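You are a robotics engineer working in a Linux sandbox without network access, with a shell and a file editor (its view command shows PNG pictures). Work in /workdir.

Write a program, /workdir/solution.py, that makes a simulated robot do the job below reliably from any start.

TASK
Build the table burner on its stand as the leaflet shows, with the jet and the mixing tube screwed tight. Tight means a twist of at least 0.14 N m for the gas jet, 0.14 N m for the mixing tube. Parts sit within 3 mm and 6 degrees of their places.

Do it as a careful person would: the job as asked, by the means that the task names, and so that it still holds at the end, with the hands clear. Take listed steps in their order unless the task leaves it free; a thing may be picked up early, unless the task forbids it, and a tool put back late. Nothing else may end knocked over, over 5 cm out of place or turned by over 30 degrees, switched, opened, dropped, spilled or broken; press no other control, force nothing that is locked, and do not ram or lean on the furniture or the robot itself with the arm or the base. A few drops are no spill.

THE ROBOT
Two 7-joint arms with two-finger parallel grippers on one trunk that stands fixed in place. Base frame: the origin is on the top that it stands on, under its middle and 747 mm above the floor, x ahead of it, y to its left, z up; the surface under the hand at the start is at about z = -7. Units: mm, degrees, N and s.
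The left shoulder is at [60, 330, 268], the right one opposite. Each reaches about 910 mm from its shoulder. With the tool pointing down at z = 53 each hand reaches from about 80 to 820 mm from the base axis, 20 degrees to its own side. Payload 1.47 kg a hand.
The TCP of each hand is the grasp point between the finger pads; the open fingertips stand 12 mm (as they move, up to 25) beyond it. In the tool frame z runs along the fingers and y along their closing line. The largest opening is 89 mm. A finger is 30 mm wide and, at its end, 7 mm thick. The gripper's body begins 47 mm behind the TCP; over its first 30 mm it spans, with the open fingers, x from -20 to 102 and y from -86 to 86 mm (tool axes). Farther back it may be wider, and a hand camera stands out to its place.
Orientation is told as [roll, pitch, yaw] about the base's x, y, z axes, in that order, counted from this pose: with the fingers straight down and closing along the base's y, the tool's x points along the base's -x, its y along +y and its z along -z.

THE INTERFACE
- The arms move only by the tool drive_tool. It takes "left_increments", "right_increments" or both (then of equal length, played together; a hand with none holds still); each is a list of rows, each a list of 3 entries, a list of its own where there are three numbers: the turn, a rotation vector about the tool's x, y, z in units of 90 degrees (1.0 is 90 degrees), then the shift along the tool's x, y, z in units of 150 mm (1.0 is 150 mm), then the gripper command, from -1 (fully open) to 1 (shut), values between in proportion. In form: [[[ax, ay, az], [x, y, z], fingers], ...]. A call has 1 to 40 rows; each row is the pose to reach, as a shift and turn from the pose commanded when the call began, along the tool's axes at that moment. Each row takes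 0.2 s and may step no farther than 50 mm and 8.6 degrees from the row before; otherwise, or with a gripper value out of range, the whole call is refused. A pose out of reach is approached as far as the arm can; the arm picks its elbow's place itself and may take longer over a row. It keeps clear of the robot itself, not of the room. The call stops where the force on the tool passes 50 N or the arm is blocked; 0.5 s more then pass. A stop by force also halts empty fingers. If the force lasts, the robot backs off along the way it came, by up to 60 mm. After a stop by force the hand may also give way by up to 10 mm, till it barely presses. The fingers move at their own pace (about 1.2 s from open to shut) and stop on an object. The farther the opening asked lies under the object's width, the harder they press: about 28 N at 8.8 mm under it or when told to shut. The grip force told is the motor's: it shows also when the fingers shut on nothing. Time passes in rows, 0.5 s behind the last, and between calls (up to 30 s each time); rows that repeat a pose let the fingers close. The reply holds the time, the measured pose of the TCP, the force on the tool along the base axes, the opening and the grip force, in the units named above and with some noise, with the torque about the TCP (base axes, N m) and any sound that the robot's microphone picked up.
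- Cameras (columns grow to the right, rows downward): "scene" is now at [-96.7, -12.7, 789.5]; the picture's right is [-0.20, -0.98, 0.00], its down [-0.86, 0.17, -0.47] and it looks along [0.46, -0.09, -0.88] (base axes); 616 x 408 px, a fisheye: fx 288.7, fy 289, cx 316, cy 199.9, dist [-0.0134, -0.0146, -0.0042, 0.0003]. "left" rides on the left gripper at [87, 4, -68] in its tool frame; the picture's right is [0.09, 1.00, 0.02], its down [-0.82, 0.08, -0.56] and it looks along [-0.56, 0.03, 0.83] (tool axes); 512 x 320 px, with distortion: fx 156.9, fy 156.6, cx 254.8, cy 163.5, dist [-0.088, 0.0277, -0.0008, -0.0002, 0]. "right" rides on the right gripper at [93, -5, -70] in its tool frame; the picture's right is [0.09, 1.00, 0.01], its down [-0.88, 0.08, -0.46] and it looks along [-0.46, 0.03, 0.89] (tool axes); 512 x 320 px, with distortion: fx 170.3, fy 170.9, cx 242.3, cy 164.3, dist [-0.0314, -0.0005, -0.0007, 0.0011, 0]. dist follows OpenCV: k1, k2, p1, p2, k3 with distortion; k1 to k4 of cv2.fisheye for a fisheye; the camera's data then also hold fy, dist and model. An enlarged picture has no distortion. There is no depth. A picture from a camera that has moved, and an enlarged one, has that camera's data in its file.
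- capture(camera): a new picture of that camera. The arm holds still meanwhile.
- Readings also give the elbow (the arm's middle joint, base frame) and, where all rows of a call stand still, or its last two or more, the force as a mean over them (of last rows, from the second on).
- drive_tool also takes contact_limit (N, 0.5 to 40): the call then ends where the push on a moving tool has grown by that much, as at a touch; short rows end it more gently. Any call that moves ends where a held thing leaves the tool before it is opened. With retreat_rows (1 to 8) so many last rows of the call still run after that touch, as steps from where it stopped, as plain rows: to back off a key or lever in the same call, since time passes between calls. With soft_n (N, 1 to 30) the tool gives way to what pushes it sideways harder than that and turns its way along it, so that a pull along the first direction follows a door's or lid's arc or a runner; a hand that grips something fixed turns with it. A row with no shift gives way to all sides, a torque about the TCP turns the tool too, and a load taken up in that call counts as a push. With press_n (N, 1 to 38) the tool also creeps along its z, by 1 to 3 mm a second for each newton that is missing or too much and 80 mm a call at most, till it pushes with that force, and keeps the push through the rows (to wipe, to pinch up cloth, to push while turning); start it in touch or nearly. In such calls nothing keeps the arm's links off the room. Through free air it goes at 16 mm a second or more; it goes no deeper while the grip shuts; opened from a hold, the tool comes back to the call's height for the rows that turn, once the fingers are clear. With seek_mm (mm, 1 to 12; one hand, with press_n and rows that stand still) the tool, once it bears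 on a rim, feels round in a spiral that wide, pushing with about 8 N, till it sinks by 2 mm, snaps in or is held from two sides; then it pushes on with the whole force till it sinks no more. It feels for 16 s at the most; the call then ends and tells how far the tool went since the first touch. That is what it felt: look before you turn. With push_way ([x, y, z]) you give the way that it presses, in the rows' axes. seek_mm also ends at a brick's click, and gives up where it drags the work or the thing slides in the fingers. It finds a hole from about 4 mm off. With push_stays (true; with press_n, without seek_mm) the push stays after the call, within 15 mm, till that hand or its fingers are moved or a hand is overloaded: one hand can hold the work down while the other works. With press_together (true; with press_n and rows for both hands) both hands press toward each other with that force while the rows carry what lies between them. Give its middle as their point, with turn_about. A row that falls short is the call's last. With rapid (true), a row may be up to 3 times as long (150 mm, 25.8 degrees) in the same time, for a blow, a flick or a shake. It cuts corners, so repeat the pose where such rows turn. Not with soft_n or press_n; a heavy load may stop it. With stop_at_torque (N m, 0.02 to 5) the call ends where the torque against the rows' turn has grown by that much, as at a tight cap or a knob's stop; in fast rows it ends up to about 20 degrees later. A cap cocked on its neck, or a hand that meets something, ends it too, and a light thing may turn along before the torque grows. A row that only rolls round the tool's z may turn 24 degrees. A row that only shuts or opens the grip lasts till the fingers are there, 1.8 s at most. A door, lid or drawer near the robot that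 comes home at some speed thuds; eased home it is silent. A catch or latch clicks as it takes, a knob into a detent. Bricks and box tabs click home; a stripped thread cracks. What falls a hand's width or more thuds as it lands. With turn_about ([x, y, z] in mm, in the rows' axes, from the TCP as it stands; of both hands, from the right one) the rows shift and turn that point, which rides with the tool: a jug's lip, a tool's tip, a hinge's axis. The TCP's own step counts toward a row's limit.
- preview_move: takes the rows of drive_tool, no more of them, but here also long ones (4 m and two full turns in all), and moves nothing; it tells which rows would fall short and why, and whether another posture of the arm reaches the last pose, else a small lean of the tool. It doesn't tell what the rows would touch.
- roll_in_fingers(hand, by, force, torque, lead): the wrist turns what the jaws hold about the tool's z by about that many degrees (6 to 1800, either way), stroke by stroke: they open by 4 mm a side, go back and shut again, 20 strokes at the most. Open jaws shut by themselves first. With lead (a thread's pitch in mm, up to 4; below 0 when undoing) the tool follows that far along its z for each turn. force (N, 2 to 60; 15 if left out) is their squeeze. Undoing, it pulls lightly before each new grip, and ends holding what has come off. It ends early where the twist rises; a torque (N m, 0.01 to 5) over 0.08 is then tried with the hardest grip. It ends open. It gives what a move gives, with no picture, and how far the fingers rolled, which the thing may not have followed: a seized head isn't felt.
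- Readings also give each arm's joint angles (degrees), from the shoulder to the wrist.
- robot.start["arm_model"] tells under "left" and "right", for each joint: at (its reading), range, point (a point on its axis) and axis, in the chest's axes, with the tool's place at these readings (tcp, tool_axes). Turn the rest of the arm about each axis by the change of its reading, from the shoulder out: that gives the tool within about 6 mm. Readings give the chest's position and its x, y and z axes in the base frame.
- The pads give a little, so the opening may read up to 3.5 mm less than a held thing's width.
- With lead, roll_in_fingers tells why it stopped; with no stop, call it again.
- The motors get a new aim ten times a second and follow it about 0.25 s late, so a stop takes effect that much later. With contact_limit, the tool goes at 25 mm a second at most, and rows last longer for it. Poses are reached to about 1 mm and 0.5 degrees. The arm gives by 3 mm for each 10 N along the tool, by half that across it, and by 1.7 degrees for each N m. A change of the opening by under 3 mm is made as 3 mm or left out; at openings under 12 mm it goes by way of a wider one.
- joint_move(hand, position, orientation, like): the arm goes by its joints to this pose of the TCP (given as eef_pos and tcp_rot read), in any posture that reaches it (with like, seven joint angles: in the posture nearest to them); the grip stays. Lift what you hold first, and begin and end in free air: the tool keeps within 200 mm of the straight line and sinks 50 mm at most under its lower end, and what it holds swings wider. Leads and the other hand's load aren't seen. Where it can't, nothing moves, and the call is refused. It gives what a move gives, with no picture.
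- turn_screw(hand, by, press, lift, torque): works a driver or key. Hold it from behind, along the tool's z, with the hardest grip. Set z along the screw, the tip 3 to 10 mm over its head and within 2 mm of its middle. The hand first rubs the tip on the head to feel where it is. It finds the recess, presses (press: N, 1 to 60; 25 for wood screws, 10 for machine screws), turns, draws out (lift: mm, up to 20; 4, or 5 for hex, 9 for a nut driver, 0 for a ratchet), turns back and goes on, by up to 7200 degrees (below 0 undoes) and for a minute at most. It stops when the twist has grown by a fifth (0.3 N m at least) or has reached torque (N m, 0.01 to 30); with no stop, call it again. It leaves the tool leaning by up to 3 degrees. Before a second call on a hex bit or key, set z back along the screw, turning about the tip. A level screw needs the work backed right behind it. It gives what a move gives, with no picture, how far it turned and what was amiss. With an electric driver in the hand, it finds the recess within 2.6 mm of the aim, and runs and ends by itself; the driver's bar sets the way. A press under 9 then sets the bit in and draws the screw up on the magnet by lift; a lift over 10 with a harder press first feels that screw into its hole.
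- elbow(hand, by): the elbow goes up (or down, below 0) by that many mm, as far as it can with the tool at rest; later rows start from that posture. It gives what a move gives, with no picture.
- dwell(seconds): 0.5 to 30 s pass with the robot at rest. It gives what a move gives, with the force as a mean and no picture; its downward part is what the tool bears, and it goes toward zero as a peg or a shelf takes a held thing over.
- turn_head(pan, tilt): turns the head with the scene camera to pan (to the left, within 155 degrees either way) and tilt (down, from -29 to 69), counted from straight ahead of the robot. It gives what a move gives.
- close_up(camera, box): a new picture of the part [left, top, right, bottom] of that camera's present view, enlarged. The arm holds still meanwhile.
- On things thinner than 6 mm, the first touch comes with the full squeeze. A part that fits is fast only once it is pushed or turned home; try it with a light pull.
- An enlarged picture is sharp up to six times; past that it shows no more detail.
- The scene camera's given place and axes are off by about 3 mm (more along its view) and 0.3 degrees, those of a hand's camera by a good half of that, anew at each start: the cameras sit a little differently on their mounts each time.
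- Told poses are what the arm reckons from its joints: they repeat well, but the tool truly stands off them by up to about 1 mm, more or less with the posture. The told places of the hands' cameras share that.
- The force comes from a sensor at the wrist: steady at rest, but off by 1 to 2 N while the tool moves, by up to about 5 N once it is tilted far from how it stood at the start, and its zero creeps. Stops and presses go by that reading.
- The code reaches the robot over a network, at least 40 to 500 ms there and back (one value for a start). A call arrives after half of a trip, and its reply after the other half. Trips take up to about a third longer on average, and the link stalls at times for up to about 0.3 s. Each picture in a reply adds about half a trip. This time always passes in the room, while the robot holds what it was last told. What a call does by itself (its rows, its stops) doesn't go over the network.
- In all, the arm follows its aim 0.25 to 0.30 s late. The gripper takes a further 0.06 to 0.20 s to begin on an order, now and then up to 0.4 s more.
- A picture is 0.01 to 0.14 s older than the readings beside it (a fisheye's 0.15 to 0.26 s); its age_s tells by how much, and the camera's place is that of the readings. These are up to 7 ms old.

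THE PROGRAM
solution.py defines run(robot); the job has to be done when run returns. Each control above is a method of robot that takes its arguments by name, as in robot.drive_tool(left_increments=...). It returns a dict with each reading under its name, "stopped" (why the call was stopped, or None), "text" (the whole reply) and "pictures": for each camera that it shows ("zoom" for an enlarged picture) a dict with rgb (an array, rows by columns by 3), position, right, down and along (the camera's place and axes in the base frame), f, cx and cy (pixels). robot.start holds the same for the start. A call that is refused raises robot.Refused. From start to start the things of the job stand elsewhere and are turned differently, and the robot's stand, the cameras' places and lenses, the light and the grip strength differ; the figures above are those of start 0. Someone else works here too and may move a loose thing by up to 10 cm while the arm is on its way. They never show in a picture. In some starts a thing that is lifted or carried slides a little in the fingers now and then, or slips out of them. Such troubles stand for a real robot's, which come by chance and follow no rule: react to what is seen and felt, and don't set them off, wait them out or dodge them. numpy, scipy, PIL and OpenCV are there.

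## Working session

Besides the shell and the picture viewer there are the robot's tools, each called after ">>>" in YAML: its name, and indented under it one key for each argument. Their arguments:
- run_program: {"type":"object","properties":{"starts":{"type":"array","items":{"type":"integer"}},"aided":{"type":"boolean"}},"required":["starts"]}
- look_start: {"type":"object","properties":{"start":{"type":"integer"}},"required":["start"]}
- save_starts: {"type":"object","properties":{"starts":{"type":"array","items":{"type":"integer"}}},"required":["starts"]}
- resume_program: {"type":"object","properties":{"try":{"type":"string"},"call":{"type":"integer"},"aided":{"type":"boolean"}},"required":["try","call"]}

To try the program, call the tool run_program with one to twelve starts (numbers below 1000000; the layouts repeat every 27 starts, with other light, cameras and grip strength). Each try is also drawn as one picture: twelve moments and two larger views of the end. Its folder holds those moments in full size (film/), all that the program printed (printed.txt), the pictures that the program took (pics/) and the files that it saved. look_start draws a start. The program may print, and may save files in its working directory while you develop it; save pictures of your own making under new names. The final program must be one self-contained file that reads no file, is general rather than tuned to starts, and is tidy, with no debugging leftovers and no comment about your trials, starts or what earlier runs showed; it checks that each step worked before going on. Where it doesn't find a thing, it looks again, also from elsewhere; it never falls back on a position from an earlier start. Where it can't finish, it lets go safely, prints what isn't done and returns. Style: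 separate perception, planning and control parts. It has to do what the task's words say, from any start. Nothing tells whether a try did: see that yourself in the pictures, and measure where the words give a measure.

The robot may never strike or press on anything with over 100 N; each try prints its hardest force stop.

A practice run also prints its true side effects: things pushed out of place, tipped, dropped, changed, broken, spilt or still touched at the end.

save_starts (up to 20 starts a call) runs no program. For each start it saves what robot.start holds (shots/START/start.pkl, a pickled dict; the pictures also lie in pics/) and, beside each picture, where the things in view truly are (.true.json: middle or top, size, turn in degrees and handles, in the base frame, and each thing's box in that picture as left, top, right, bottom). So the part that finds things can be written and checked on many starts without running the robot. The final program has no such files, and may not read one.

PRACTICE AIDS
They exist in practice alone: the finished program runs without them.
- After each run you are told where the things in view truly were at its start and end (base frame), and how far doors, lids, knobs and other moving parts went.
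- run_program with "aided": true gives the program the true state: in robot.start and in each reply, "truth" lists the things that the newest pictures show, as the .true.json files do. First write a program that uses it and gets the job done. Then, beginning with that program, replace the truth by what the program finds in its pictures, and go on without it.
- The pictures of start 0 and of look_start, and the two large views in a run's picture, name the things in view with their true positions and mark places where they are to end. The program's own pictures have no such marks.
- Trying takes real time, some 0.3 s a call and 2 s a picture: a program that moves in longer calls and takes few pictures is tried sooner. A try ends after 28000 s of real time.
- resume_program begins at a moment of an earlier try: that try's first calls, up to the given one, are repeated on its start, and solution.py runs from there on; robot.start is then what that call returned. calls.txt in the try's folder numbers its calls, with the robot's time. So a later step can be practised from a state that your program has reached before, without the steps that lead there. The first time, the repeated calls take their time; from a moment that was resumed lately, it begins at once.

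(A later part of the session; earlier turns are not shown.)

>>> run_program:
  starts: [132,133,134,135,136,137,138,139,140,148,151,124]
  aided: true

```text
start 132: the program ran to its end; ended at 769 s after 392 calls; force stops 0; side effects: none; picture: runs/025_start132/film.png
truly, at the start (base frame, mm): burner stand middle [286.0, -50.0, 23.0], turned 153.0 degrees; air shutter middle [255.0, 138.0, 7.0], turned -1.0 degrees; pierced gallery middle [407.0, 218.0, 25.0], turned 98.0 degrees; clay burner head middle [165.0, -201.0, 10.0], turned -150.0 degrees; tall mantle middle [209.0, -252.0, 33.0], turned 90.0 degrees; glass chimney middle [286.0, -344.0, 62.0], turned 173.0 degrees; gas jet middle [332.0, 255.0, 17.0], turned 0.0 degrees; mixing tube middle [435.0, 288.0, 19.0], turned 71.0 degrees; table burner leaflet middle [527.0, -74.0, 126.0], turned -96.0 degrees; table burner parts board middle [279.0, -281.0, 6.0], turned -100.0 degrees; table burner parts board middle [347.0, 333.0, 8.0], turned -105.0 degrees
truly, at the end (base frame, mm): burner stand middle [212.0, -54.0, 23.0], turned 153.0 degrees; air shutter middle [211.0, -54.0, 75.0], turned -35.0 degrees; pierced gallery middle [212.0, -54.0, 118.0], turned 38.0 degrees; clay burner head middle [212.0, -54.0, 139.0], turned -139.0 degrees; tall mantle middle [211.0, -55.0, 169.0], turned 84.0 degrees; glass chimney middle [212.0, -55.0, 173.0], turned -180.0 degrees; gas jet middle [212.0, -54.0, 51.0], turned -3.0 degrees; mixing tube middle [212.0, -54.0, 85.0], turned -125.0 degrees; table burner parts board middle [347.0, 333.0, 8.0], turned -105.0 degrees; table burner parts board middle [279.0, -281.0, 6.0], turned -100.0 degrees
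[44] Setback: the left hand's camera has too few views of the stand.
[375] Setback: the left hand was stopped: stopped in row 6 (left hand): the held thing left the tool; the commanded pose is now the measured one.
[688] TEST bad aim tall mantle [2.28 1.16]
[769] The burner is built.
real 953 s, cpu 124 s, sim 769 s

start 133: the program ran to its end; ended at 810 s after 354 calls; force stops 0; side effects: none; picture: runs/025_start133/film.png
truly, at the start (base frame, mm): burner stand middle [251.0, 21.0, 20.0], turned -40.0 degrees; air shutter middle [207.0, 297.0, 15.0], turned 147.0 degrees; pierced gallery middle [238.0, 385.0, 22.0], turned 30.0 degrees; clay burner head middle [273.0, -222.0, 17.0], turned 29.0 degrees; tall mantle middle [288.0, -141.0, 30.0], turned 42.0 degrees; glass chimney middle [324.0, -205.0, 57.0], turned -88.0 degrees; gas jet middle [232.0, 208.0, 6.0], turned 34.0 degrees; mixing tube middle [374.0, 418.0, 7.0], turned 4.0 degrees; table burner leaflet middle [512.0, 80.0, 135.0], turned -87.0 degrees; table burner parts board middle [257.0, 357.0, 6.0], turned -88.0 degrees; table burner parts board middle [248.0, -212.0, 4.0], turned -88.0 degrees
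truly, at the end (base frame, mm): burner stand middle [251.0, 21.0, 20.0], turned -40.0 degrees; air shutter middle [251.0, 20.0, 69.0], turned 178.0 degrees; pierced gallery middle [251.0, 20.0, 110.0], turned 20.0 degrees; clay burner head middle [252.0, 20.0, 130.0], turned 60.0 degrees; tall mantle middle [252.0, 20.0, 158.0], turned 94.0 degrees; glass chimney middle [251.0, 20.0, 162.0], turned -58.0 degrees; gas jet middle [251.0, 21.0, 47.0], turned 143.0 degrees; mixing tube middle [251.0, 21.0, 79.0], turned -92.0 degrees; table burner parts board middle [257.0, 357.0, 6.0], turned -88.0 degrees; table burner parts board middle [248.0, -212.0, 4.0], turned -88.0 degrees
[394] TEST bad aim mixing tube [ 1.83 -0.26]
[546] TEST bad aim air shutter [-2.7   0.31]
[725] TEST bad aim tall mantle [1.71 1.08]
[810] The burner is built.
real 937 s, cpu 83 s, sim 810 s

start 134: the program ran to its end; ended at 641 s after 328 calls; force stops 0; side effects: none; picture: runs/025_start134/film.png
truly, at the start (base frame, mm): burner stand middle [380.0, 42.0, 19.0], turned 45.0 degrees; air shutter middle [391.0, 186.0, 13.0], turned -104.0 degrees; pierced gallery middle [496.0, 281.0, 21.0], turned -53.0 degrees; clay burner head middle [257.0, -313.0, 16.0], turned -128.0 degrees; tall mantle middle [325.0, -344.0, 29.0], turned -114.0 degrees; glass chimney middle [314.0, -177.0, 59.0], turned -51.0 degrees; gas jet middle [321.0, 211.0, 13.0], turned -111.0 degrees; mixing tube middle [373.0, 293.0, 15.0], turned -167.0 degrees; table burner parts board middle [394.0, 266.0, 3.0], turned -94.0 degrees; table burner leaflet middle [609.0, -21.0, 127.0], turned -99.0 degrees; table burner parts board middle [295.0, -253.0, 1.0], turned -101.0 degrees
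truly, at the end (base frame, mm): burner stand middle [380.0, 42.0, 19.0], turned 45.0 degrees; air shutter middle [380.0, 42.0, 72.0], turned -172.0 degrees; pierced gallery middle [381.0, 42.0, 117.0], turned -93.0 degrees; clay burner head middle [381.0, 41.0, 139.0], turned -98.0 degrees; tall mantle middle [381.0, 41.0, 170.0], turned 6.0 degrees; glass chimney middle [381.0, 41.0, 174.0], turned -31.0 degrees; gas jet middle [380.0, 42.0, 48.0], turned -6.0 degrees; mixing tube middle [380.0, 42.0, 83.0], turned 97.0 degrees; table burner parts board middle [394.0, 266.0, 3.0], turned -94.0 degrees; table burner parts board middle [295.0, -253.0, 1.0], turned -101.0 degrees
[575] TEST bad aim tall mantle [2.31 0.26]
[641] The burner is built.
real 818 s, cpu 98 s, sim 641 s

start 135: the program ran to its end; ended at 610 s after 311 calls; force stops 0; side effects: none; picture: runs/025_start135/film.png
truly, at the start (base frame, mm): burner stand middle [297.0, 18.0, 21.0], turned 103.0 degrees; air shutter middle [322.0, 223.0, 14.0], turned -93.0 degrees; pierced gallery middle [430.0, 190.0, 12.0], turned -142.0 degrees; clay burner head middle [285.0, -149.0, 18.0], turned -117.0 degrees; tall mantle middle [212.0, -274.0, 31.0], turned -31.0 degrees; glass chimney middle [344.0, -182.0, 62.0], turned -96.0 degrees; gas jet middle [324.0, 278.0, 15.0], turned 174.0 degrees; mixing tube middle [168.0, 278.0, 6.0], turned 32.0 degrees; table burner leaflet middle [577.0, -22.0, 136.0], turned -95.0 degrees; table burner parts board middle [360.0, 313.0, 5.0], turned -120.0 degrees; table burner parts board middle [263.0, -242.0, 3.0], turned -91.0 degrees
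truly, at the end (base frame, mm): burner stand middle [297.0, 18.0, 21.0], turned 103.0 degrees; air shutter middle [298.0, 18.0, 76.0], turned -72.0 degrees; pierced gallery middle [298.0, 18.0, 123.0], turned -171.0 degrees; clay burner head middle [298.0, 17.0, 146.0], turned -67.0 degrees; tall mantle middle [298.0, 17.0, 178.0], turned 34.0 degrees; glass chimney middle [298.0, 17.0, 182.0], turned -96.0 degrees; gas jet middle [297.0, 18.0, 51.0], turned -137.0 degrees; mixing tube middle [297.0, 18.0, 88.0], turned -163.0 degrees; table burner parts board middle [360.0, 313.0, 5.0], turned -120.0 degrees; table burner parts board middle [263.0, -242.0, 3.0], turned -91.0 degrees
[542] TEST bad aim tall mantle [ 2.18 -1.24]
[610] The burner is built.
real 745 s, cpu 77 s, sim 610 s

start 136: the program ran to its end; ended at 645 s after 312 calls; force stops 0; side effects: none; picture: runs/025_start136/film.png
truly, at the start (base frame, mm): burner stand middle [287.0, -107.0, 23.0], turned -163.0 degrees; air shutter middle [346.0, 78.0, 7.0], turned 0.0 degrees; pierced gallery middle [430.0, 346.0, 18.0], turned 73.0 degrees; clay burner head middle [348.0, -447.0, 20.0], turned 2.0 degrees; tall mantle middle [319.0, -373.0, 33.0], turned 175.0 degrees; glass chimney middle [407.0, -292.0, 64.0], turned 97.0 degrees; gas jet middle [273.0, 133.0, 17.0], turned -64.0 degrees; mixing tube middle [435.0, 261.0, 17.0], turned 52.0 degrees; table burner leaflet middle [608.0, -93.0, 127.0], turned -93.0 degrees; table burner parts board middle [338.0, 219.0, 8.0], turned -90.0 degrees; table burner parts board middle [333.0, -357.0, 5.0], turned -74.0 degrees
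truly, at the end (base frame, mm): burner stand middle [287.0, -107.0, 23.0], turned -163.0 degrees; air shutter middle [287.0, -107.0, 77.0], turned 66.0 degrees; pierced gallery middle [287.0, -107.0, 123.0], turned -141.0 degrees; clay burner head middle [287.0, -107.0, 145.0], turned 71.0 degrees; tall mantle middle [288.0, -107.0, 176.0], turned -145.0 degrees; glass chimney middle [288.0, -107.0, 180.0], turned 157.0 degrees; gas jet middle [287.0, -107.0, 53.0], turned 149.0 degrees; mixing tube middle [287.0, -107.0, 88.0], turned -114.0 degrees; table burner parts board middle [333.0, -357.0, 5.0], turned -74.0 degrees; table burner parts board middle [338.0, 219.0, 8.0], turned -90.0 degrees
[300] TEST bad aim mixing tube [1.79 0.48]
[645] The burner is built.
real 810 s, cpu 90 s, sim 645 s

start 137: the program ran to its end; ended at 787 s after 363 calls; force stops 0; side effects: none; picture: runs/025_start137/film.png
truly, at the start (base frame, mm): burner stand middle [277.0, -6.0, 19.0], turned -58.0 degrees; air shutter middle [232.0, 170.0, 13.0], turned -32.0 degrees; pierced gallery middle [273.0, 276.0, 21.0], turned -148.0 degrees; clay burner head middle [368.0, -276.0, 16.0], turned -160.0 degrees; tall mantle middle [272.0, -250.0, 29.0], turned -13.0 degrees; glass chimney middle [398.0, -353.0, 59.0], turned 43.0 degrees; gas jet middle [315.0, 190.0, 13.0], turned 34.0 degrees; mixing tube middle [370.0, 314.0, 15.0], turned -79.0 degrees; table burner leaflet middle [566.0, -83.0, 132.0], turned -93.0 degrees; table burner parts board middle [312.0, -330.0, 1.0], turned -78.0 degrees; table burner parts board middle [281.0, 262.0, 3.0], turned -89.0 degrees
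truly, at the end (base frame, mm): burner stand middle [277.0, -6.0, 19.0], turned -58.0 degrees; air shutter middle [277.0, -6.0, 73.0], turned -41.0 degrees; pierced gallery middle [277.0, -6.0, 119.0], turned -160.0 degrees; clay burner head middle [277.0, -5.0, 141.0], turned -116.0 degrees; tall mantle middle [277.0, -5.0, 172.0], turned -26.0 degrees; glass chimney middle [278.0, -6.0, 176.0], turned 4.0 degrees; gas jet middle [277.0, -6.0, 49.0], turned 132.0 degrees; mixing tube middle [277.0, -6.0, 84.0], turned 44.0 degrees; table burner parts board middle [312.0, -330.0, 1.0], turned -78.0 degrees; table burner parts board middle [281.0, 262.0, 3.0], turned -89.0 degrees
[454] Setback: the right hand was stopped: stopped in row 6 (right hand): the held thing left the tool; the commanded pose is now the measured one.
[502] Setback: the right hand was stopped: stopped in row 6 (right hand): the held thing left the tool; the commanded pose is now the measured one.
[666] TEST bad aim clay burner head [-2.54 -1.36]
[714] TEST bad aim tall mantle [-2.1  -1.48]
[787] The burner is built.
real 937 s, cpu 94 s, sim 787 s

start 138: the program ran to its end; ended at 652 s after 322 calls; force stops 0; side effects: none; picture: runs/025_start138/film.png
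truly, at the start (base frame, mm): burner stand middle [372.0, -128.0, 25.0], turned -34.0 degrees; air shutter middle [286.0, 189.0, 19.0], turned -83.0 degrees; pierced gallery middle [382.0, 287.0, 27.0], turned 40.0 degrees; clay burner head middle [336.0, -381.0, 22.0], turned -95.0 degrees; tall mantle middle [278.0, -441.0, 35.0], turned -177.0 degrees; glass chimney middle [441.0, -408.0, 65.0], turned 39.0 degrees; gas jet middle [264.0, 101.0, 9.0], turned -171.0 degrees; mixing tube middle [361.0, 122.0, 19.0], turned -155.0 degrees; table burner parts board middle [363.0, -354.0, 8.0], turned -86.0 degrees; table burner leaflet middle [591.0, -21.0, 134.0], turned -77.0 degrees; table burner parts board middle [303.0, 220.0, 10.0], turned -96.0 degrees
truly, at the end (base frame, mm): burner stand middle [372.0, -128.0, 25.0], turned -34.0 degrees; air shutter middle [373.0, -128.0, 78.0], turned -132.0 degrees; pierced gallery middle [373.0, -128.0, 122.0], turned 20.0 degrees; clay burner head middle [373.0, -129.0, 144.0], turned -55.0 degrees; tall mantle middle [373.0, -129.0, 174.0], turned -97.0 degrees; glass chimney middle [373.0, -128.0, 178.0], turned 69.0 degrees; gas jet middle [372.0, -128.0, 54.0], turned 171.0 degrees; mixing tube middle [372.0, -128.0, 89.0], turned 46.0 degrees; table burner parts board middle [363.0, -354.0, 8.0], turned -86.0 degrees; table burner parts board middle [303.0, 220.0, 10.0], turned -96.0 degrees
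[591] TEST bad aim tall mantle [-1.8  -0.41]
[652] The burner is built.
real 798 s, cpu 92 s, sim 652 s

start 139: the program ran to its end; ended at 1302 s after 556 calls; force stops 0; side effects: none; picture: runs/025_start139/film.png
truly, at the start (base frame, mm): burner stand middle [265.0, -71.0, 25.0], turned 141.0 degrees; air shutter middle [273.0, 108.0, 10.0], turned 126.0 degrees; pierced gallery middle [264.0, 251.0, 27.0], turned -136.0 degrees; clay burner head middle [257.0, -309.0, 22.0], turned 81.0 degrees; tall mantle middle [272.0, -269.0, 35.0], turned -101.0 degrees; glass chimney middle [368.0, -303.0, 63.0], turned -20.0 degrees; gas jet middle [199.0, 102.0, 10.0], turned 38.0 degrees; mixing tube middle [338.0, 157.0, 20.0], turned -128.0 degrees; table burner leaflet middle [528.0, -74.0, 133.0], turned -88.0 degrees; table burner parts board middle [251.0, 259.0, 11.0], turned -92.0 degrees; table burner parts board middle [303.0, -328.0, 9.0], turned -80.0 degrees
truly, at the end (base frame, mm): burner stand middle [265.0, -71.0, 25.0], turned 141.0 degrees; air shutter middle [273.0, 108.0, 10.0], turned 126.0 degrees; pierced gallery middle [264.0, 251.0, 27.0], turned -136.0 degrees; clay burner head middle [257.0, -309.0, 22.0], turned 81.0 degrees; tall mantle middle [272.0, -269.0, 35.0], turned -101.0 degrees; glass chimney middle [368.0, -303.0, 63.0], turned -20.0 degrees; gas jet middle [265.0, -71.0, 53.0], turned 163.0 degrees; mixing tube middle [587.0, 404.0, 12.0], turned 71.0 degrees; table burner parts board middle [303.0, -328.0, 9.0], turned -80.0 degrees; table burner parts board middle [251.0, 259.0, 11.0], turned -92.0 degrees
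[239] Setback: the right hand was stopped: stopped in row 6 (right hand): the held thing left the tool; the commanded pose is now the measured one.
[359] Setback: the left hand was stopped: stopped in row 15 (left hand): the held thing left the tool; the commanded pose is now the measured one.
[414] Setback: the left hand was stopped: stopped in row 7 (left hand): the held thing left the tool; the commanded pose is now the measured one.
[571] Setback: the mixing tube is nowhere to be seen.
[717] Setback: the mixing tube is nowhere to be seen.
[861] Setback: the mixing tube is nowhere to be seen.
[1006] Setback: the mixing tube is nowhere to be seen.
[1146] Setback: the mixing tube is nowhere to be seen.
[1288] Setback: the mixing tube is nowhere to be seen.
[1302] Not done: mixing tube, air shutter, pierced gallery, clay burner head, tall mantle, glass chimney.
real 1561 s, cpu 520 s, sim 1302 s

start 140: the program ran to its end; ended at 674 s after 317 calls; force stops 0; side effects: none; picture: runs/025_start140/film.png
truly, at the start (base frame, mm): burner stand middle [306.0, -38.0, 27.0], turned 164.0 degrees; air shutter middle [293.0, 68.0, 10.0], turned -159.0 degrees; pierced gallery middle [328.0, 285.0, 29.0], turned -101.0 degrees; clay burner head middle [385.0, -280.0, 13.0], turned -152.0 degrees; tall mantle middle [282.0, -354.0, 37.0], turned 65.0 degrees; glass chimney middle [371.0, -438.0, 68.0], turned -67.0 degrees; gas jet middle [275.0, 157.0, 21.0], turned -164.0 degrees; mixing tube middle [178.0, 171.0, 18.0], turned -178.0 degrees; table burner parts board middle [294.0, 194.0, 11.0], turned -85.0 degrees; table burner leaflet middle [569.0, -71.0, 136.0], turned -89.0 degrees
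truly, at the end (base frame, mm): burner stand middle [306.0, -37.0, 27.0], turned 164.0 degrees; air shutter middle [305.0, -37.0, 81.0], turned -145.0 degrees; pierced gallery middle [306.0, -37.0, 127.0], turned -118.0 degrees; clay burner head middle [306.0, -37.0, 149.0], turned -112.0 degrees; tall mantle middle [306.0, -37.0, 180.0], turned 53.0 degrees; glass chimney middle [306.0, -37.0, 184.0], turned 18.0 degrees; gas jet middle [306.0, -37.0, 57.0], turned -154.0 degrees; mixing tube middle [306.0, -37.0, 92.0], turned 40.0 degrees; table burner parts board middle [293.0, -400.0, 9.0], turned -71.0 degrees; table burner parts board middle [294.0, 194.0, 11.0], turned -85.0 degrees
[446] TEST bad aim air shutter [ 2.   -1.26]
[597] TEST bad aim tall mantle [2.17 0.43]
[674] The burner is built.
real 803 s, cpu 80 s, sim 674 s

start 148: the program ran to its end; ended at 871 s after 371 calls; force stops 0; side effects: none; picture: runs/025_start148/film.png
truly, at the start (base frame, mm): burner stand middle [322.0, 26.0, 19.0], turned -87.0 degrees; air shutter middle [360.0, 265.0, 13.0], turned 59.0 degrees; pierced gallery middle [459.0, 267.0, 14.0], turned 117.0 degrees; clay burner head middle [199.0, -133.0, 4.0], turned -88.0 degrees; tall mantle middle [366.0, -232.0, 28.0], turned -130.0 degrees; glass chimney middle [337.0, -143.0, 56.0], turned 47.0 degrees; gas jet middle [305.0, 255.0, 14.0], turned 141.0 degrees; mixing tube middle [369.0, 427.0, 6.0], turned -138.0 degrees; table burner leaflet middle [611.0, 3.0, 138.0], turned -91.0 degrees; table burner parts board middle [332.0, -177.0, 3.0], turned -88.0 degrees; table burner parts board middle [340.0, 323.0, 5.0], turned -93.0 degrees
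truly, at the end (base frame, mm): burner stand middle [321.0, 25.0, 19.0], turned -87.0 degrees; air shutter middle [321.0, 25.0, 68.0], turned 65.0 degrees; pierced gallery middle [322.0, 25.0, 110.0], turned -166.0 degrees; clay burner head middle [322.0, 25.0, 130.0], turned -134.0 degrees; tall mantle middle [322.0, 25.0, 158.0], turned -142.0 degrees; glass chimney middle [322.0, 25.0, 162.0], turned 57.0 degrees; gas jet middle [321.0, 25.0, 46.0], turned -108.0 degrees; mixing tube middle [321.0, 25.0, 78.0], turned -25.0 degrees; table burner parts board middle [340.0, 323.0, 5.0], turned -93.0 degrees; table burner parts board middle [332.0, -177.0, 3.0], turned -88.0 degrees
[783] TEST bad aim tall mantle [ 2.01 -1.51]
[851] TEST bad aim glass chimney [2.06 1.56]
[870] The burner is built.
real 1064 s, cpu 120 s, sim 870 s

start 151: the program ran to its end; ended at 731 s after 346 calls; force stops 0; side effects: none; picture: runs/025_start151/film.png
truly, at the start (base frame, mm): burner stand middle [260.0, -64.0, 19.0], turned 64.0 degrees; air shutter middle [368.0, 240.0, 13.0], turned -28.0 degrees; pierced gallery middle [320.0, 305.0, 21.0], turned -50.0 degrees; clay burner head middle [307.0, -234.0, 16.0], turned -143.0 degrees; tall mantle middle [427.0, -306.0, 19.0], turned -10.0 degrees; glass chimney middle [139.0, -161.0, 17.0], turned -130.0 degrees; gas jet middle [351.0, 119.0, 4.0], turned 118.0 degrees; mixing tube middle [482.0, 183.0, 10.0], turned 57.0 degrees; table burner leaflet middle [597.0, -49.0, 123.0], turned -93.0 degrees; table burner parts board middle [302.0, -315.0, 3.0], turned -91.0 degrees; table burner parts board middle [368.0, 256.0, 4.0], turned -91.0 degrees
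truly, at the end (base frame, mm): burner stand middle [260.0, -64.0, 19.0], turned 64.0 degrees; air shutter middle [260.0, -63.0, 69.0], turned -49.0 degrees; pierced gallery middle [260.0, -63.0, 110.0], turned -80.0 degrees; clay burner head middle [260.0, -63.0, 130.0], turned -128.0 degrees; tall mantle middle [260.0, -63.0, 159.0], turned 109.0 degrees; glass chimney middle [259.0, -63.0, 163.0], turned -27.0 degrees; gas jet middle [260.0, -64.0, 46.0], turned -106.0 degrees; mixing tube middle [260.0, -64.0, 78.0], turned -49.0 degrees; table burner parts board middle [302.0, -315.0, 3.0], turned -91.0 degrees; table burner parts board middle [368.0, 256.0, 5.0], turned -91.0 degrees
[606] TEST bad aim tall mantle [2.06 0.79]
[731] The burner is built.
real 883 s, cpu 95 s, sim 731 s

start 124: the program ran to its end; ended at 819 s after 349 calls; force stops 0; side effects: none; picture: runs/025_start124/film.png
truly, at the start (base frame, mm): burner stand middle [260.0, -64.0, 19.0], turned 64.0 degrees; air shutter middle [368.0, 240.0, 13.0], turned -28.0 degrees; pierced gallery middle [320.0, 305.0, 21.0], turned -50.0 degrees; clay burner head middle [307.0, -234.0, 16.0], turned -143.0 degrees; tall mantle middle [427.0, -306.0, 19.0], turned -10.0 degrees; glass chimney middle [139.0, -161.0, 17.0], turned -130.0 degrees; gas jet middle [351.0, 119.0, 4.0], turned 118.0 degrees; mixing tube middle [482.0, 183.0, 10.0], turned 57.0 degrees; table burner parts board middle [368.0, 256.0, 4.0], turned -91.0 degrees; table burner parts board middle [302.0, -315.0, 3.0], turned -91.0 degrees; table burner leaflet middle [597.0, -49.0, 123.0], turned -93.0 degrees
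truly, at the end (base frame, mm): burner stand middle [260.0, -64.0, 19.0], turned 64.0 degrees; air shutter middle [260.0, -65.0, 68.0], turned -39.0 degrees; pierced gallery middle [260.0, -64.0, 110.0], turned -80.0 degrees; clay burner head middle [260.0, -64.0, 130.0], turned -151.0 degrees; tall mantle middle [259.0, -64.0, 159.0], turned 21.0 degrees; glass chimney middle [260.0, -65.0, 163.0], turned -29.0 degrees; gas jet middle [260.0, -64.0, 46.0], turned -117.0 degrees; mixing tube middle [260.0, -64.0, 78.0], turned -40.0 degrees; table burner parts board middle [302.0, -315.0, 3.0], turned -91.0 degrees; table burner parts board middle [368.0, 256.0, 5.0], turned -91.0 degrees
[656] TEST bad aim tall mantle [ 2.87 -0.66]
[819] The burner is built.
real 948 s, cpu 94 s, sim 819 s
```

```bash
cd /workdir && ls runs | tail -15 && wc -l dev/src/*.py && cat dev/debug.py | head -40 && grep -n "" runs/025_start139/printed.txt | tail -40
```

```text
024_start129
024_start130
024_start131
025_start124
025_start132
025_start133
025_start134
025_start135
025_start136
025_start137
025_start138
025_start139
025_start140
025_start148
025_start151
  109 dev/src/10_head.py
   59 dev/src/20_catalog.py
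  352 dev/src/30_perception.py
  212 dev/src/35_survey.py
  510 dev/src/40_planning.py
  205 dev/src/50_control.py
  430 dev/src/60_job.py
 1877 total


# ======== development logging (not part of the final program) ========
import pickle, time, traceback, builtins, sys
np.set_printoptions(precision=2, suppress=True, linewidth=200)
_LOG = []; _REC = []; _T = {}; _NOW = [0]
def _log(*a):
    line = f"[{_NOW[0]:4.0f}] " + " ".join(str(x) for x in a); _LOG.append(line)
    with open('log.txt', 'a') as f: f.write(line + '\n')
def print(*a):
    _log('P', *a)
    if not str(a[0]).startswith('  '): builtins.print('[%.0f]' % _NOW[0], *a)
class _Spy:
    def __init__(s, r):
        s._r = r; s.start = r.start; s.Refused = r.Refused
        for t in r.start.get('truth', []): _T[t['name']] = t
    def __getattr__(s, name):
        f = getattr(s._r, name)
        def call(**k):
            try: r = f(**k)
            except s._r.Refused as e:
                _log('  REFUSED', name, e); raise
            _NOW[0] = r.get('time', _NOW[0])
            side = k.get('hand') or ('left' if 'left_increments' in k else 'right' if 'right_increments' in k else None)
            if name == 'preview_move':
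                if 'short' in r['text']: _log('  PREVIEW', r['text'][:200])
            elif side:
                extra = r['text'].split('head pan')[1].split('\n', 1)[1:] if 'head pan' in r['text'] else r['text']
                opts = {a: b for a, b in k.items() if a not in ('hand', 'position', 'orientation', 'like') and 'incr' not in a}
                _log('  .', name[:5], side[0], opts or '', r[side + '_eef_pos'], r[side + '_tcp_rot'], 'F', r[side + '_ft_force'], 'w', r[side + '_grip_width'], r[side + '_grasp_force'],
                     ('q %s dq %.0f' % (np.round(r[side + '_joint angles']).astype(int), abs(np.array(r[side + '_joint angles']) - k['like']).max())) if 'like' in k else '', *[e.replace('\n', ' | ').replace('the force on the tool changed by as much as was asked', 'TOUCH').replace('; the commanded pose is now the measured one', '')[:220] for e in extra])
            for t in r.get('truth', []):
                o = _T.setdefault(t['name'], t)
                if 'board' not in t['name'] and (np.linalg.norm(np.subtract(o['centre'], t['centre'])) > 0.5 or abs(o['tilt'] - t['tilt']) > 0.5): _log('  T', t['name'], t['centre'], 'tilt', t['tilt']); _T[t['name']] = t
            return r
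        return call
def _wrap(owner, name, after):
    f = getattr(owner, name) if owner else globals()[name]
    def g(*a, **k):
        t = time.process_time(); r = f(*a, **k); after(r, time.process_time() - t, *a, **k); return r
1:[239] Setback: the right hand was stopped: stopped in row 6 (right hand): the held thing left the tool; the commanded pose is now the measured one.
2:[359] Setback: the left hand was stopped: stopped in row 15 (left hand): the held thing left the tool; the commanded pose is now the measured one.
3:[414] Setback: the left hand was stopped: stopped in row 7 (left hand): the held thing left the tool; the commanded pose is now the measured one.
4:[571] Setback: the mixing tube is nowhere to be seen.
5:[717] Setback: the mixing tube is nowhere to be seen.
6:[861] Setback: the mixing tube is nowhere to be seen.
7:[1006] Setback: the mixing tube is nowhere to be seen.
8:[1146] Setback: the mixing tube is nowhere to be seen.
9:[1288] Setback: the mixing tube is nowhere to be seen.
10:[1302] Not done: mixing tube, air shutter, pierced gallery, clay burner head, tall mantle, glass chimney.
11:real 1561 s, cpu 520 s, sim 1302 s
```

```bash
cd /workdir && cat dev/src/60_job.py
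```

```text
# ----------------------------------------------------------------------------------------------
# The job: where to look, and what to do in which order.
# ----------------------------------------------------------------------------------------------

class Lookout:
    """Aims the cameras and keeps the bench up to date."""
    SEARCH_ORDER = (GALLERY, TUBE, RING, SHUTTER, MANTLE, HEAD, JET, PEG, CHIMNEY)
    HEAD_POSES = ((0, 62), (0, 55), (8, 68), (-8, 58))
    CALIBRATION_LOOKS = ((0, 0, 260), (90, -22, 180), (160, 22, 170), (200, -18, 190), (270, 10, 165))
    SWEEP_SPOTS = ((300, 0), (330, 260), (330, -260), (330, 500), (330, -500), (170, 150), (170, -150),
                   (150, 520), (150, -520), (500, 330), (500, -330))
    FAIR, GOOD, SURE = 0.4, 0.52, 0.6       # scores of a hand camera's sightings

    def __init__(self, robot, bench, motion):
        self.robot, self.bench, self.motion = robot, bench, motion
        self.scene_camera, self.scene_frame, self.first_view = Camera(robot, "scene"), None, None
        self.head_poses = itertools.cycle(self.HEAD_POSES)
        self.has_bearings, self.finds = False, collections.defaultdict(list)

    def _overview(self):
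        self.motion.park()
        return stitch([self.scene_camera.enlarge(self.scene_frame, np.array([330.0, y, 0]), 275)
                       for y in (360, 0, -360)])

    def get_bearings(self):
        """Finds the leaflet and the stand, and measures the parts' scale and the cameras' errors on the stand."""
        bench, (pan, tilt) = self.bench, next(self.head_poses)
        self.robot.turn_head(pan=pan, tilt=tilt)
        self.scene_frame = camera_frame(self.robot.capture(camera="scene")["pictures"]["scene"])
        picture = self._overview()
        self.first_view = View(picture)
        survey = Survey(self.first_view, bench)
        bench.leaflet = survey.leaflet()
        if not bench.leaflet:
            raise Setback("the leaflet is not to be seen")
        sightings = {}
        for bench.scale in np.arange(0.92, 1.1, 0.025):
            sightings[bench.scale] = best_of(survey.sightings(STAND, (0,)))
        bench.scale = max(sightings, key=lambda scale: sightings[scale].score)
        bench.poses = {STAND: sightings[bench.scale].pose}
        self.survey(picture)

        seen = self.scene_frame.to_local(bench.middle(STAND))
        middle = self._calibrate_hands()
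        stand = bench.solid(STAND).centred(middle, UP)
        bench.table, bench.poses = stand.origin[2], {STAND: stand}
        turn, _ = Rotation.align_vectors(self.scene_frame.to_local(middle), seen)
        self.scene_camera.correction = Frame(np.zeros(3), turn.as_matrix())
        self.survey(picture)
        self.has_bearings = True

    def _calibrate_hands(self):
        bench, looks = self.bench, []
        solid, middle = bench.solid(STAND), bench.middle(STAND)
        for number, arm in enumerate(self.motion.arms.values()):
            for yaw, lean, distance in self.CALIBRATION_LOOKS:
                yaws = [(yaw + more) * (1 - 2 * number) for more in (0, -20, 20)]
                with contextlib.suppress(NoWay):
                    self._aim([arm], middle, yaws, [lean], distance)
                    view = arm.look(middle, solid.radius + 12)
                    sighting = locate(view, solid, bench.poses[STAND], (18, 15, 0), (20, 20, 0.3))
                    if sighting.score > self.FAIR:
                        sight = view.camera.to_local(solid.middle(sighting.pose)) / bench.scale
                        looks.append((number, view.camera, sight))
            if sum(look[0] == number for look in looks) < 3:
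                raise Setback(f"the {arm.side} hand's camera has too few views of the stand")
        middle, scale, corrections, miss = calibrate(looks)
        if miss > 1.5:
            raise Setback("the views of the stand do not agree")
        bench.scale = scale
        for arm, correction in zip(self.motion.arms.values(), corrections):
            arm.camera.correction = correction
        return middle

    def _aim(self, arms, point, yaws, leans, distance):
        """Brings the camera of one of the arms to bear on a point; returns that arm."""
        moves = [move for arm in arms for move in self.motion.planner.viewpoints(
            arm.side, [tool_for_look(arm.mount, point, yaw, lean, distance) for yaw in yaws for lean in leans])]
        return self.motion.enter(sorted(moves, key=lambda move: move.cost), "get a view")[0]

    def _aim_free_hand(self, point, distance):
        arms = [arm for arm in self.motion.arms.values() if not arm.grip]
        return self._aim(arms, point, range(0, 360, 30), (0,), distance)

    def survey(self, picture=None):
        """Finds everything on the table with the scene camera."""
        bench = self.bench
        survey = Survey(View(picture or self._overview(), self.scene_camera.correction), bench)
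        bench.leaflet = survey.leaflet() or bench.leaflet
        bench.boards = max(survey.boards(), bench.boards, key=len)
        stand = survey.find(STAND)
        if stand.score < survey.LEAST:
            raise Setback("the stand is not to be seen")
        bench.move_stand(stand.pose.origin)
        known = [STAND, *filter(bench.is_placed, BUILD_ORDER), *bench.built]
        for part in known:
            survey.account_for(part, bench.poses[part])
        known += [arm.grip.part for arm in self.motion.arms.values() if arm.grip]
        for part in sorted(self.SEARCH_ORDER, key=lambda part: part not in bench.poses):
            if part not in known:
                sighting = survey.find(part)
                if sighting.score > survey.LEAST:
                    bench.poses[part] = sighting.pose
                    survey.account_for(part, sighting.pose)

    def _suspects(self, part):
        """Poses that the part may have: as the scene camera suggests, then as the hands' cameras do."""
        bench = self.bench
        if part in bench.poses:
            yield bench.poses.pop(part)
        view = View(self._overview(), self.scene_camera.correction)
        changes = Survey(view, bench)
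        changes.skip_unchanged(self.first_view)
        yield from changes.suspects(part, 3)
        yield from Survey(view, bench).suspects(part, 4)
        for x, y in self.SWEEP_SPOTS:
            spot = np.array([x, y, bench.table])
            with contextlib.suppress(NoWay):
                yield from Survey(self._aim_free_hand(spot, 400).look(spot, 150), bench).suspects(part, 2)

    def search(self, part):
        """Finds a part that may lie anywhere and at any tilt, and makes sure of it from nearby.

        A place counts less for each earlier search that ended there.
        """
        bench, solid, tried, sightings = self.bench, self.bench.solid(part), [], []
        for pose in self._suspects(part):
            if not bench.is_possible(part, pose) or count_near(solid.middle(pose), tried):
                continue
            tried.append(solid.middle(pose))
            with contextlib.suppress(NoWay):
                arm = self._aim_free_hand(tried[-1], 210 + 1.5 * solid.extent)
                score = self.inspect(arm, part, pose, 24, range(0, 181, 15))
                if score:
                    score -= 0.1 * count_near(bench.middle(part), self.finds[part])
                    sightings.append(Sighting(bench.poses[part], score))
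                if score > self.SURE:
                    break
        if not sightings:
            raise Setback(f"the {part.name} is nowhere to be seen")
        bench.poses[part] = best_of(sightings).pose
        self.finds[part].append(bench.middle(part))

    def _screens(self, arm, part):
        """The things that may hide some of a part from the hand's camera."""
        bench = self.bench
        screens = [(bench.solid(other), bench.poses[other]) for other in bench.built if other is not part]
        if arm.grip and arm.grip.part is not part:
            screens.append((bench.solid(arm.grip.part), arm.tool @ arm.grip.in_hand))
        return screens

    def inspect(self, arm, part, guess, reach, tilts=()):
        """Measures a loose part near a guess, whichever way up it lies.

        Returns a score, with a bonus for bearing out the guess; 0 if the part is not there.
        """
        bench = self.bench
        solid = bench.solid(part)
        view = arm.look(solid.middle(guess), solid.extent + reach)
        sighting = locate(view, solid, guess, (reach, 10, 0 if is_standing(guess) else 12), (10, 10, 4),
                          self._screens(arm, part))
        other = locate_any_way_up(view, solid, {0, *part.tilts, *tilts}, guess, reach)
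        if 0.85 * other.score > sighting.score:
            sighting = other
        score = sighting.score + 0.12 * (guess.distance_to(sighting.pose) < 6 and guess.angle_to(sighting.pose) < 4)
        if score < self.GOOD or not bench.is_possible(part, sighting.pose):
            return 0.0
        pose = orient_by_holes(view, solid, sighting.pose) if part.holes else sighting.pose
        if abs(pose.axis[2]) > math.cos(math.radians(2)):
            pose = solid.centred(solid.middle(pose), UP * np.sign(pose.axis[2]))
        bench.poses[part] = pose.facing(guess.axes[:, 0])
        return score

    def inspect_grip(self, arm):
        """Measures how the held part lies in the jaws."""
        part = arm.grip.part
        solid, guess = self.bench.solid(part), arm.tool @ arm.grip.in_hand
        view = arm.look(solid.middle(guess), solid.extent + 6)
        guesses = [guess.shifted(-sag * UP) for sag in range(0, round(solid.length / 3), 10)]
        sighting = best_of(locate(view, solid, pose, (8, 5, 12), (3, 3, 3), self._screens(arm, part))
                           for pose in guesses)
        if not arm.holds() or sighting.score < self.FAIR:
            raise Setback(f"the {part.name} is not in the jaws as it was")
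        pose = orient_by_holes(view, solid, sighting.pose) if part.holes else sighting.pose
        arm.grip = replace(arm.grip, in_hand=arm.tool.inverse() @ pose)

    def inspect_seat(self, arm, part):
        """Looks for a part on the burner, straight or cocked; tells whether it is there."""
        bench = self.bench
        solid, guess = bench.solid(part), Frame(bench.seat(part))
        view = arm.look(solid.middle(guess), solid.extent + 6)
        straight, cocked = (locate(view, solid, guess, reach, (3, 3, 2), self._screens(arm, part))
                            for reach in ((6, 5, 0), (8, 5, 18)))
        sighting = cocked if 0.85 * cocked.score > straight.score else straight
        if sighting.score < self.GOOD or not bench.is_possible(part, sighting.pose):
            if part in bench.built or bench.is_placed(part):
                del bench.poses[part]
            return False
        bench.poses[part] = orient_by_holes(view, solid, sighting.pose) if part.holes else sighting.pose
        return True

    def inspect_mouth(self, arm):
        """Measures where the held part has to enter its host; x of that frame points toward the camera."""
        bench, part = self.bench, arm.grip.part
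        solid, guess = bench.solid(part.host), Frame(bench.seat(part.host))
        view = arm.look(solid.middle(guess), solid.extent + 6)
        sighting = locate(view, solid, guess, (6, 0, 0), (3, 0.3, 0.5), self._screens(arm, part.host))
        if sighting.score < self.FAIR or abs(sighting.pose.origin[2] - guess.origin[2]) > 3:
            raise Setback(f"the {part.host.name} is not in its place")
        mouth = np.r_[sighting.pose.at(solid.length)[:2], bench.mouth(part)[2]]
        return Frame.along(mouth, UP, view.eye - mouth)

    def review_burner(self):
        """Looks at the burner with a free hand, to learn where it stands and how far it is built."""
        bench = self.bench
        solid, guess = bench.solid(STAND), bench.poses[STAND]
        arm = self._aim_free_hand(np.r_[guess.origin[:2], bench.burner_top() - 30], 240)
        stand = locate(arm.look(bench.middle(STAND), solid.radius + 12), solid, guess, (12, 0, 0), (10, 0.1, 0.1),
                       self._screens(arm, STAND))
        if stand.score < self.FAIR:
            raise Setback("the stand is not where it was")
        bench.move_stand(stand.pose.origin)
        for part in reversed(BUILD_ORDER[:len(bench.built) + 1]):
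            found = self.inspect_seat(arm, part)
            if part in bench.built and not bench.is_placed(part):
                bench.built.remove(part)
            if found:
                return


class Job:
    """Builds the parts in, one after the other, and starts a step anew after a setback."""
    SQUEEZE = 7.0           # how far under a part's width the jaws are asked to go
    TORQUE = 0.2            # N m
    PATIENCE = 8            # setbacks allowed for each step
    AIMS = ((0, 0), (-1, 0), (-0.3, 0.9), (-0.3, -0.9), (1, 0))     # where to try, round the middle of a mouth

    def __init__(self, robot):
        self.bench = Bench()
        self.motion = Motion(robot, self.bench)
        self.planner = self.motion.planner
        self.lookout = Lookout(robot, self.bench, self.motion)

    def reach_for(self, part):
        """Brings the open jaws round a loose part; returns the arm and the grip that it will have."""
        bench, solid = self.bench, self.bench.solid(part)
        for leeway in (2.5, 3.5, 4.5, 5.5):
            arm, move = self.motion.enter(self.planner.grasps(part), f"get at the {part.name}")
            planned = bench.poses[part]
            if not self.lookout.inspect(arm, part, planned, 14):
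                raise Setback(f"the {part.name} is not where it was seen")
            if max(planned.distance_to(bench.poses[part]), 0.8 * planned.angle_to(bench.poses[part])) < leeway:
                break
        else:
            raise Setback(f"the {part.name} does not keep still")
        goal, planned = bench.poses[part] @ planned.inverse() @ move.goal, bench.poses[part]
        arm.asked_opening = move.grip.width + JAW_PLAY
        arm.glide(goal.shifted(-goal.axis * (move.entry.distance_to(move.goal) - 40)), 7)
        if not self.lookout.inspect(arm, part, planned, 6) or planned.distance_to(bench.poses[part]) > 4:
            raise Setback(f"the {part.name} has moved")
        goal = goal.shifted(bench.middle(part) - solid.middle(planned))
        arm.feel(goal, 4, 4)
        if arm.tool.distance_to(goal) > 3:
            raise Setback(f"something is in the way to the {part.name}")
        return arm, replace(move.grip, in_hand=arm.tool.inverse() @ goal @ move.grip.in_hand)

    def take(self, part):
        arm, grip = self.reach_for(part)
        arm.grip = grip
        arm.set_opening(grip.width - self.SQUEEZE)
        if not (arm.holds() and -3.5 < arm.opening - grip.width < 2):
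            self.motion.release(arm)
            raise Setback(f"the jaws missed the {part.name}")
        del self.bench.poses[part]
        self.motion.withdraw(arm)
        return arm

    def put_down(self, arm):
        part, solid = arm.grip.part, self.bench.solid(arm.grip.part)
        _, move = self.motion.enter(self.planner.set_downs(arm.side, arm.grip), f"put the {part.name} down")
        planned = move.goal @ arm.grip.in_hand
        with contextlib.suppress(Setback):
            self.lookout.inspect_grip(arm)
        goal = self._carrying(arm, planned.origin, planned.axis)
        arm.feel(goal.shifted(5 * UP), 4, 4)
        arm.feel(goal.shifted(-6 * UP), 3, 0.8)
        self.bench.poses[part] = solid.centred(solid.middle(arm.tool @ arm.grip.in_hand), planned.axis)
        self.motion.release(arm)

    @staticmethod
    def _carrying(arm, foot, axis):
        """The tool frame, nearest to the present one, that gives the held part this foot and axis."""
        now = arm.tool @ arm.grip.in_hand
        if angle_between(now.axis, axis) > 20:
            raise Setback(f"the {arm.grip.part.name} lies askew in the jaws")
        return Frame.along(foot, axis, now.axes[:, 0]) @ arm.grip.in_hand.inverse()

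    def fit_in(self, arm):
        """Lowers the held part onto its seat, or onto the start of its thread, and lets go."""
        bench, part = self.bench, arm.grip.part
        purpose = f"bring the {part.name} over the stand"
        self.motion.enter(self.planner.fittings(arm.side, arm.grip), purpose)
        if part.holes and part.host.holes:
            self.lookout.inspect_grip(arm)
            self.motion.enter(self.planner.fittings(arm.side, arm.grip, bench.poses[part.host].axes[:, 0]), purpose)
        self._line_up(arm, (0, 0, 12))
        if not any(self._lower(arm, aim) for aim in self.AIMS):
            raise Setback(f"the {part.name} does not go in")
        bench.poses[part] = arm.tool @ arm.grip.in_hand
        self.motion.release(arm)
        if not (self.lookout.inspect_seat(arm, part) and bench.is_placed(part)):
            raise Setback(f"the {part.name} does not sit right")

    def _line_up(self, arm, offset):
        self.lookout.inspect_grip(arm)
        goal = self._carrying(arm, self.lookout.inspect_mouth(arm).to_world(np.array(offset)), UP)
        arm.glide(goal, 8)
        return goal

    def _lower(self, arm, aim):
        """Feels the held part down. Tells whether it went in straight and deep enough, and lifts it again if not."""
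        part = arm.grip.part
        above = self._line_up(arm, (*aim, 4))
        depth = self.bench.mouth(part)[2] - self.bench.seat(part)[2]
        home = above.shifted(-(depth + 4) * UP)
        for force in (3, 5):
            arm.feel(home.shifted(-4 * UP), force, 1)
            self.lookout.inspect_grip(arm)
            if angle_between((arm.tool @ arm.grip.in_hand).axis, UP) > 4:
                break
            if arm.tool.origin[2] - home.origin[2] < (depth - 2 if part.threaded else 2.5):
                return True
        arm.glide(above.shifted(8 * UP), 8)
        return False

    def tighten(self, part):
        """Screws a part that stands on its thread until the twist rises, and sees that it is then home."""
        arm, move = self.motion.enter(self.planner.screw_holds(part), f"get at the {part.name}")
        arm.asked_opening = move.grip.width + JAW_PLAY
        arm.glide(move.entry.shifted(-40 * UP), 7)
        if not (self.lookout.inspect_seat(arm, part) and self.bench.is_placed(part)):
            raise Setback(f"the {part.name} is not on its thread")
        arm.feel(move.goal, 4, 4)
        if arm.tool.distance_to(move.goal) > 3:
            raise Setback(f"something is in the way to the {part.name}")
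        tight = any(arm.screw(angle, self.TORQUE) for angle in (720, 540, 360))
        self.motion.withdraw(arm)
        seated = self.lookout.inspect_seat(arm, part) and self.bench.is_seated(part)
        if not (tight and seated):
            raise Setback(f"the {part.name} is not {'home' if tight else 'tight'}")

    def build_in(self, part, in_doubt):
        bench = self.bench
        self.lookout.survey()
        if part.threaded:
            for other in self.planner.in_the_sweep(part):
                self.put_down(self.take(other))
        if not bench.is_placed(part):
            if in_doubt or part not in bench.poses:
                self.lookout.search(part)
            for _ in range(5):
                arm = self.take(part)
                if arm.grip.for_fitting:
                    break
                self.put_down(arm)
            else:
                raise Setback(f"the {part.name} will not stand")
            self.fit_in(arm)
        if part.threaded:
            self.tighten(part)
        bench.built.append(part)

    def come_clear(self):
        """Takes both hands out of the work, with whatever they still hold."""
        for arm in self.motion.arms.values():
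            arm.settle(1)
            with contextlib.suppress(Setback):
                if arm.grip and not arm.holds():
                    self.motion.release(arm)
                elif arm.tool.origin[2] < self.bench.table + 280:
                    self.motion.withdraw(arm)

    def recover(self):
        """Learns how things stand after a setback, and frees the hands."""
        self.come_clear()
        if self.lookout.has_bearings:
            self.lookout.survey()
            for arm in self.motion.arms.values():
                if arm.grip:
                    self.put_down(arm)
            self.lookout.review_burner()

    def finish(self):
        """Leaves both hands empty and clear, and tells how far the job got."""
        for arm in self.motion.arms.values():
            if arm.grip:
                with contextlib.suppress(Setback):
                    self.put_down(arm)
            if arm.grip:
                with contextlib.suppress(Setback):
                    arm.feel(arm.tool.shifted((self.bench.table - arm.tool.origin[2]) * UP), 4, 4)
                    self.motion.release(arm)
        for arm in self.motion.arms.values():
            with contextlib.suppress(Setback):
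                self.motion.park(arm)
        left = [part.name for part in BUILD_ORDER if part not in self.bench.built]
        print(f"Not done: {', '.join(left)}." if left else "The burner is built.")

    def run(self):
        setbacks, shaken = collections.Counter(), False
        while len(self.bench.built) < len(BUILD_ORDER):
            try:
                if shaken:
                    self.recover()
                if not self.lookout.has_bearings:
                    self.lookout.get_bearings()
                self.build_in(BUILD_ORDER[len(self.bench.built)], shaken)
                shaken = False
            except Setback as setback:
                print(f"Setback: {setback}.")
                shaken = True
                setbacks[len(self.bench.built)] += 1
                if setbacks[len(self.bench.built)] > self.PATIENCE:
                    self.come_clear()
                    break
        self.finish()


def run(robot):
    Job(robot).run()
```

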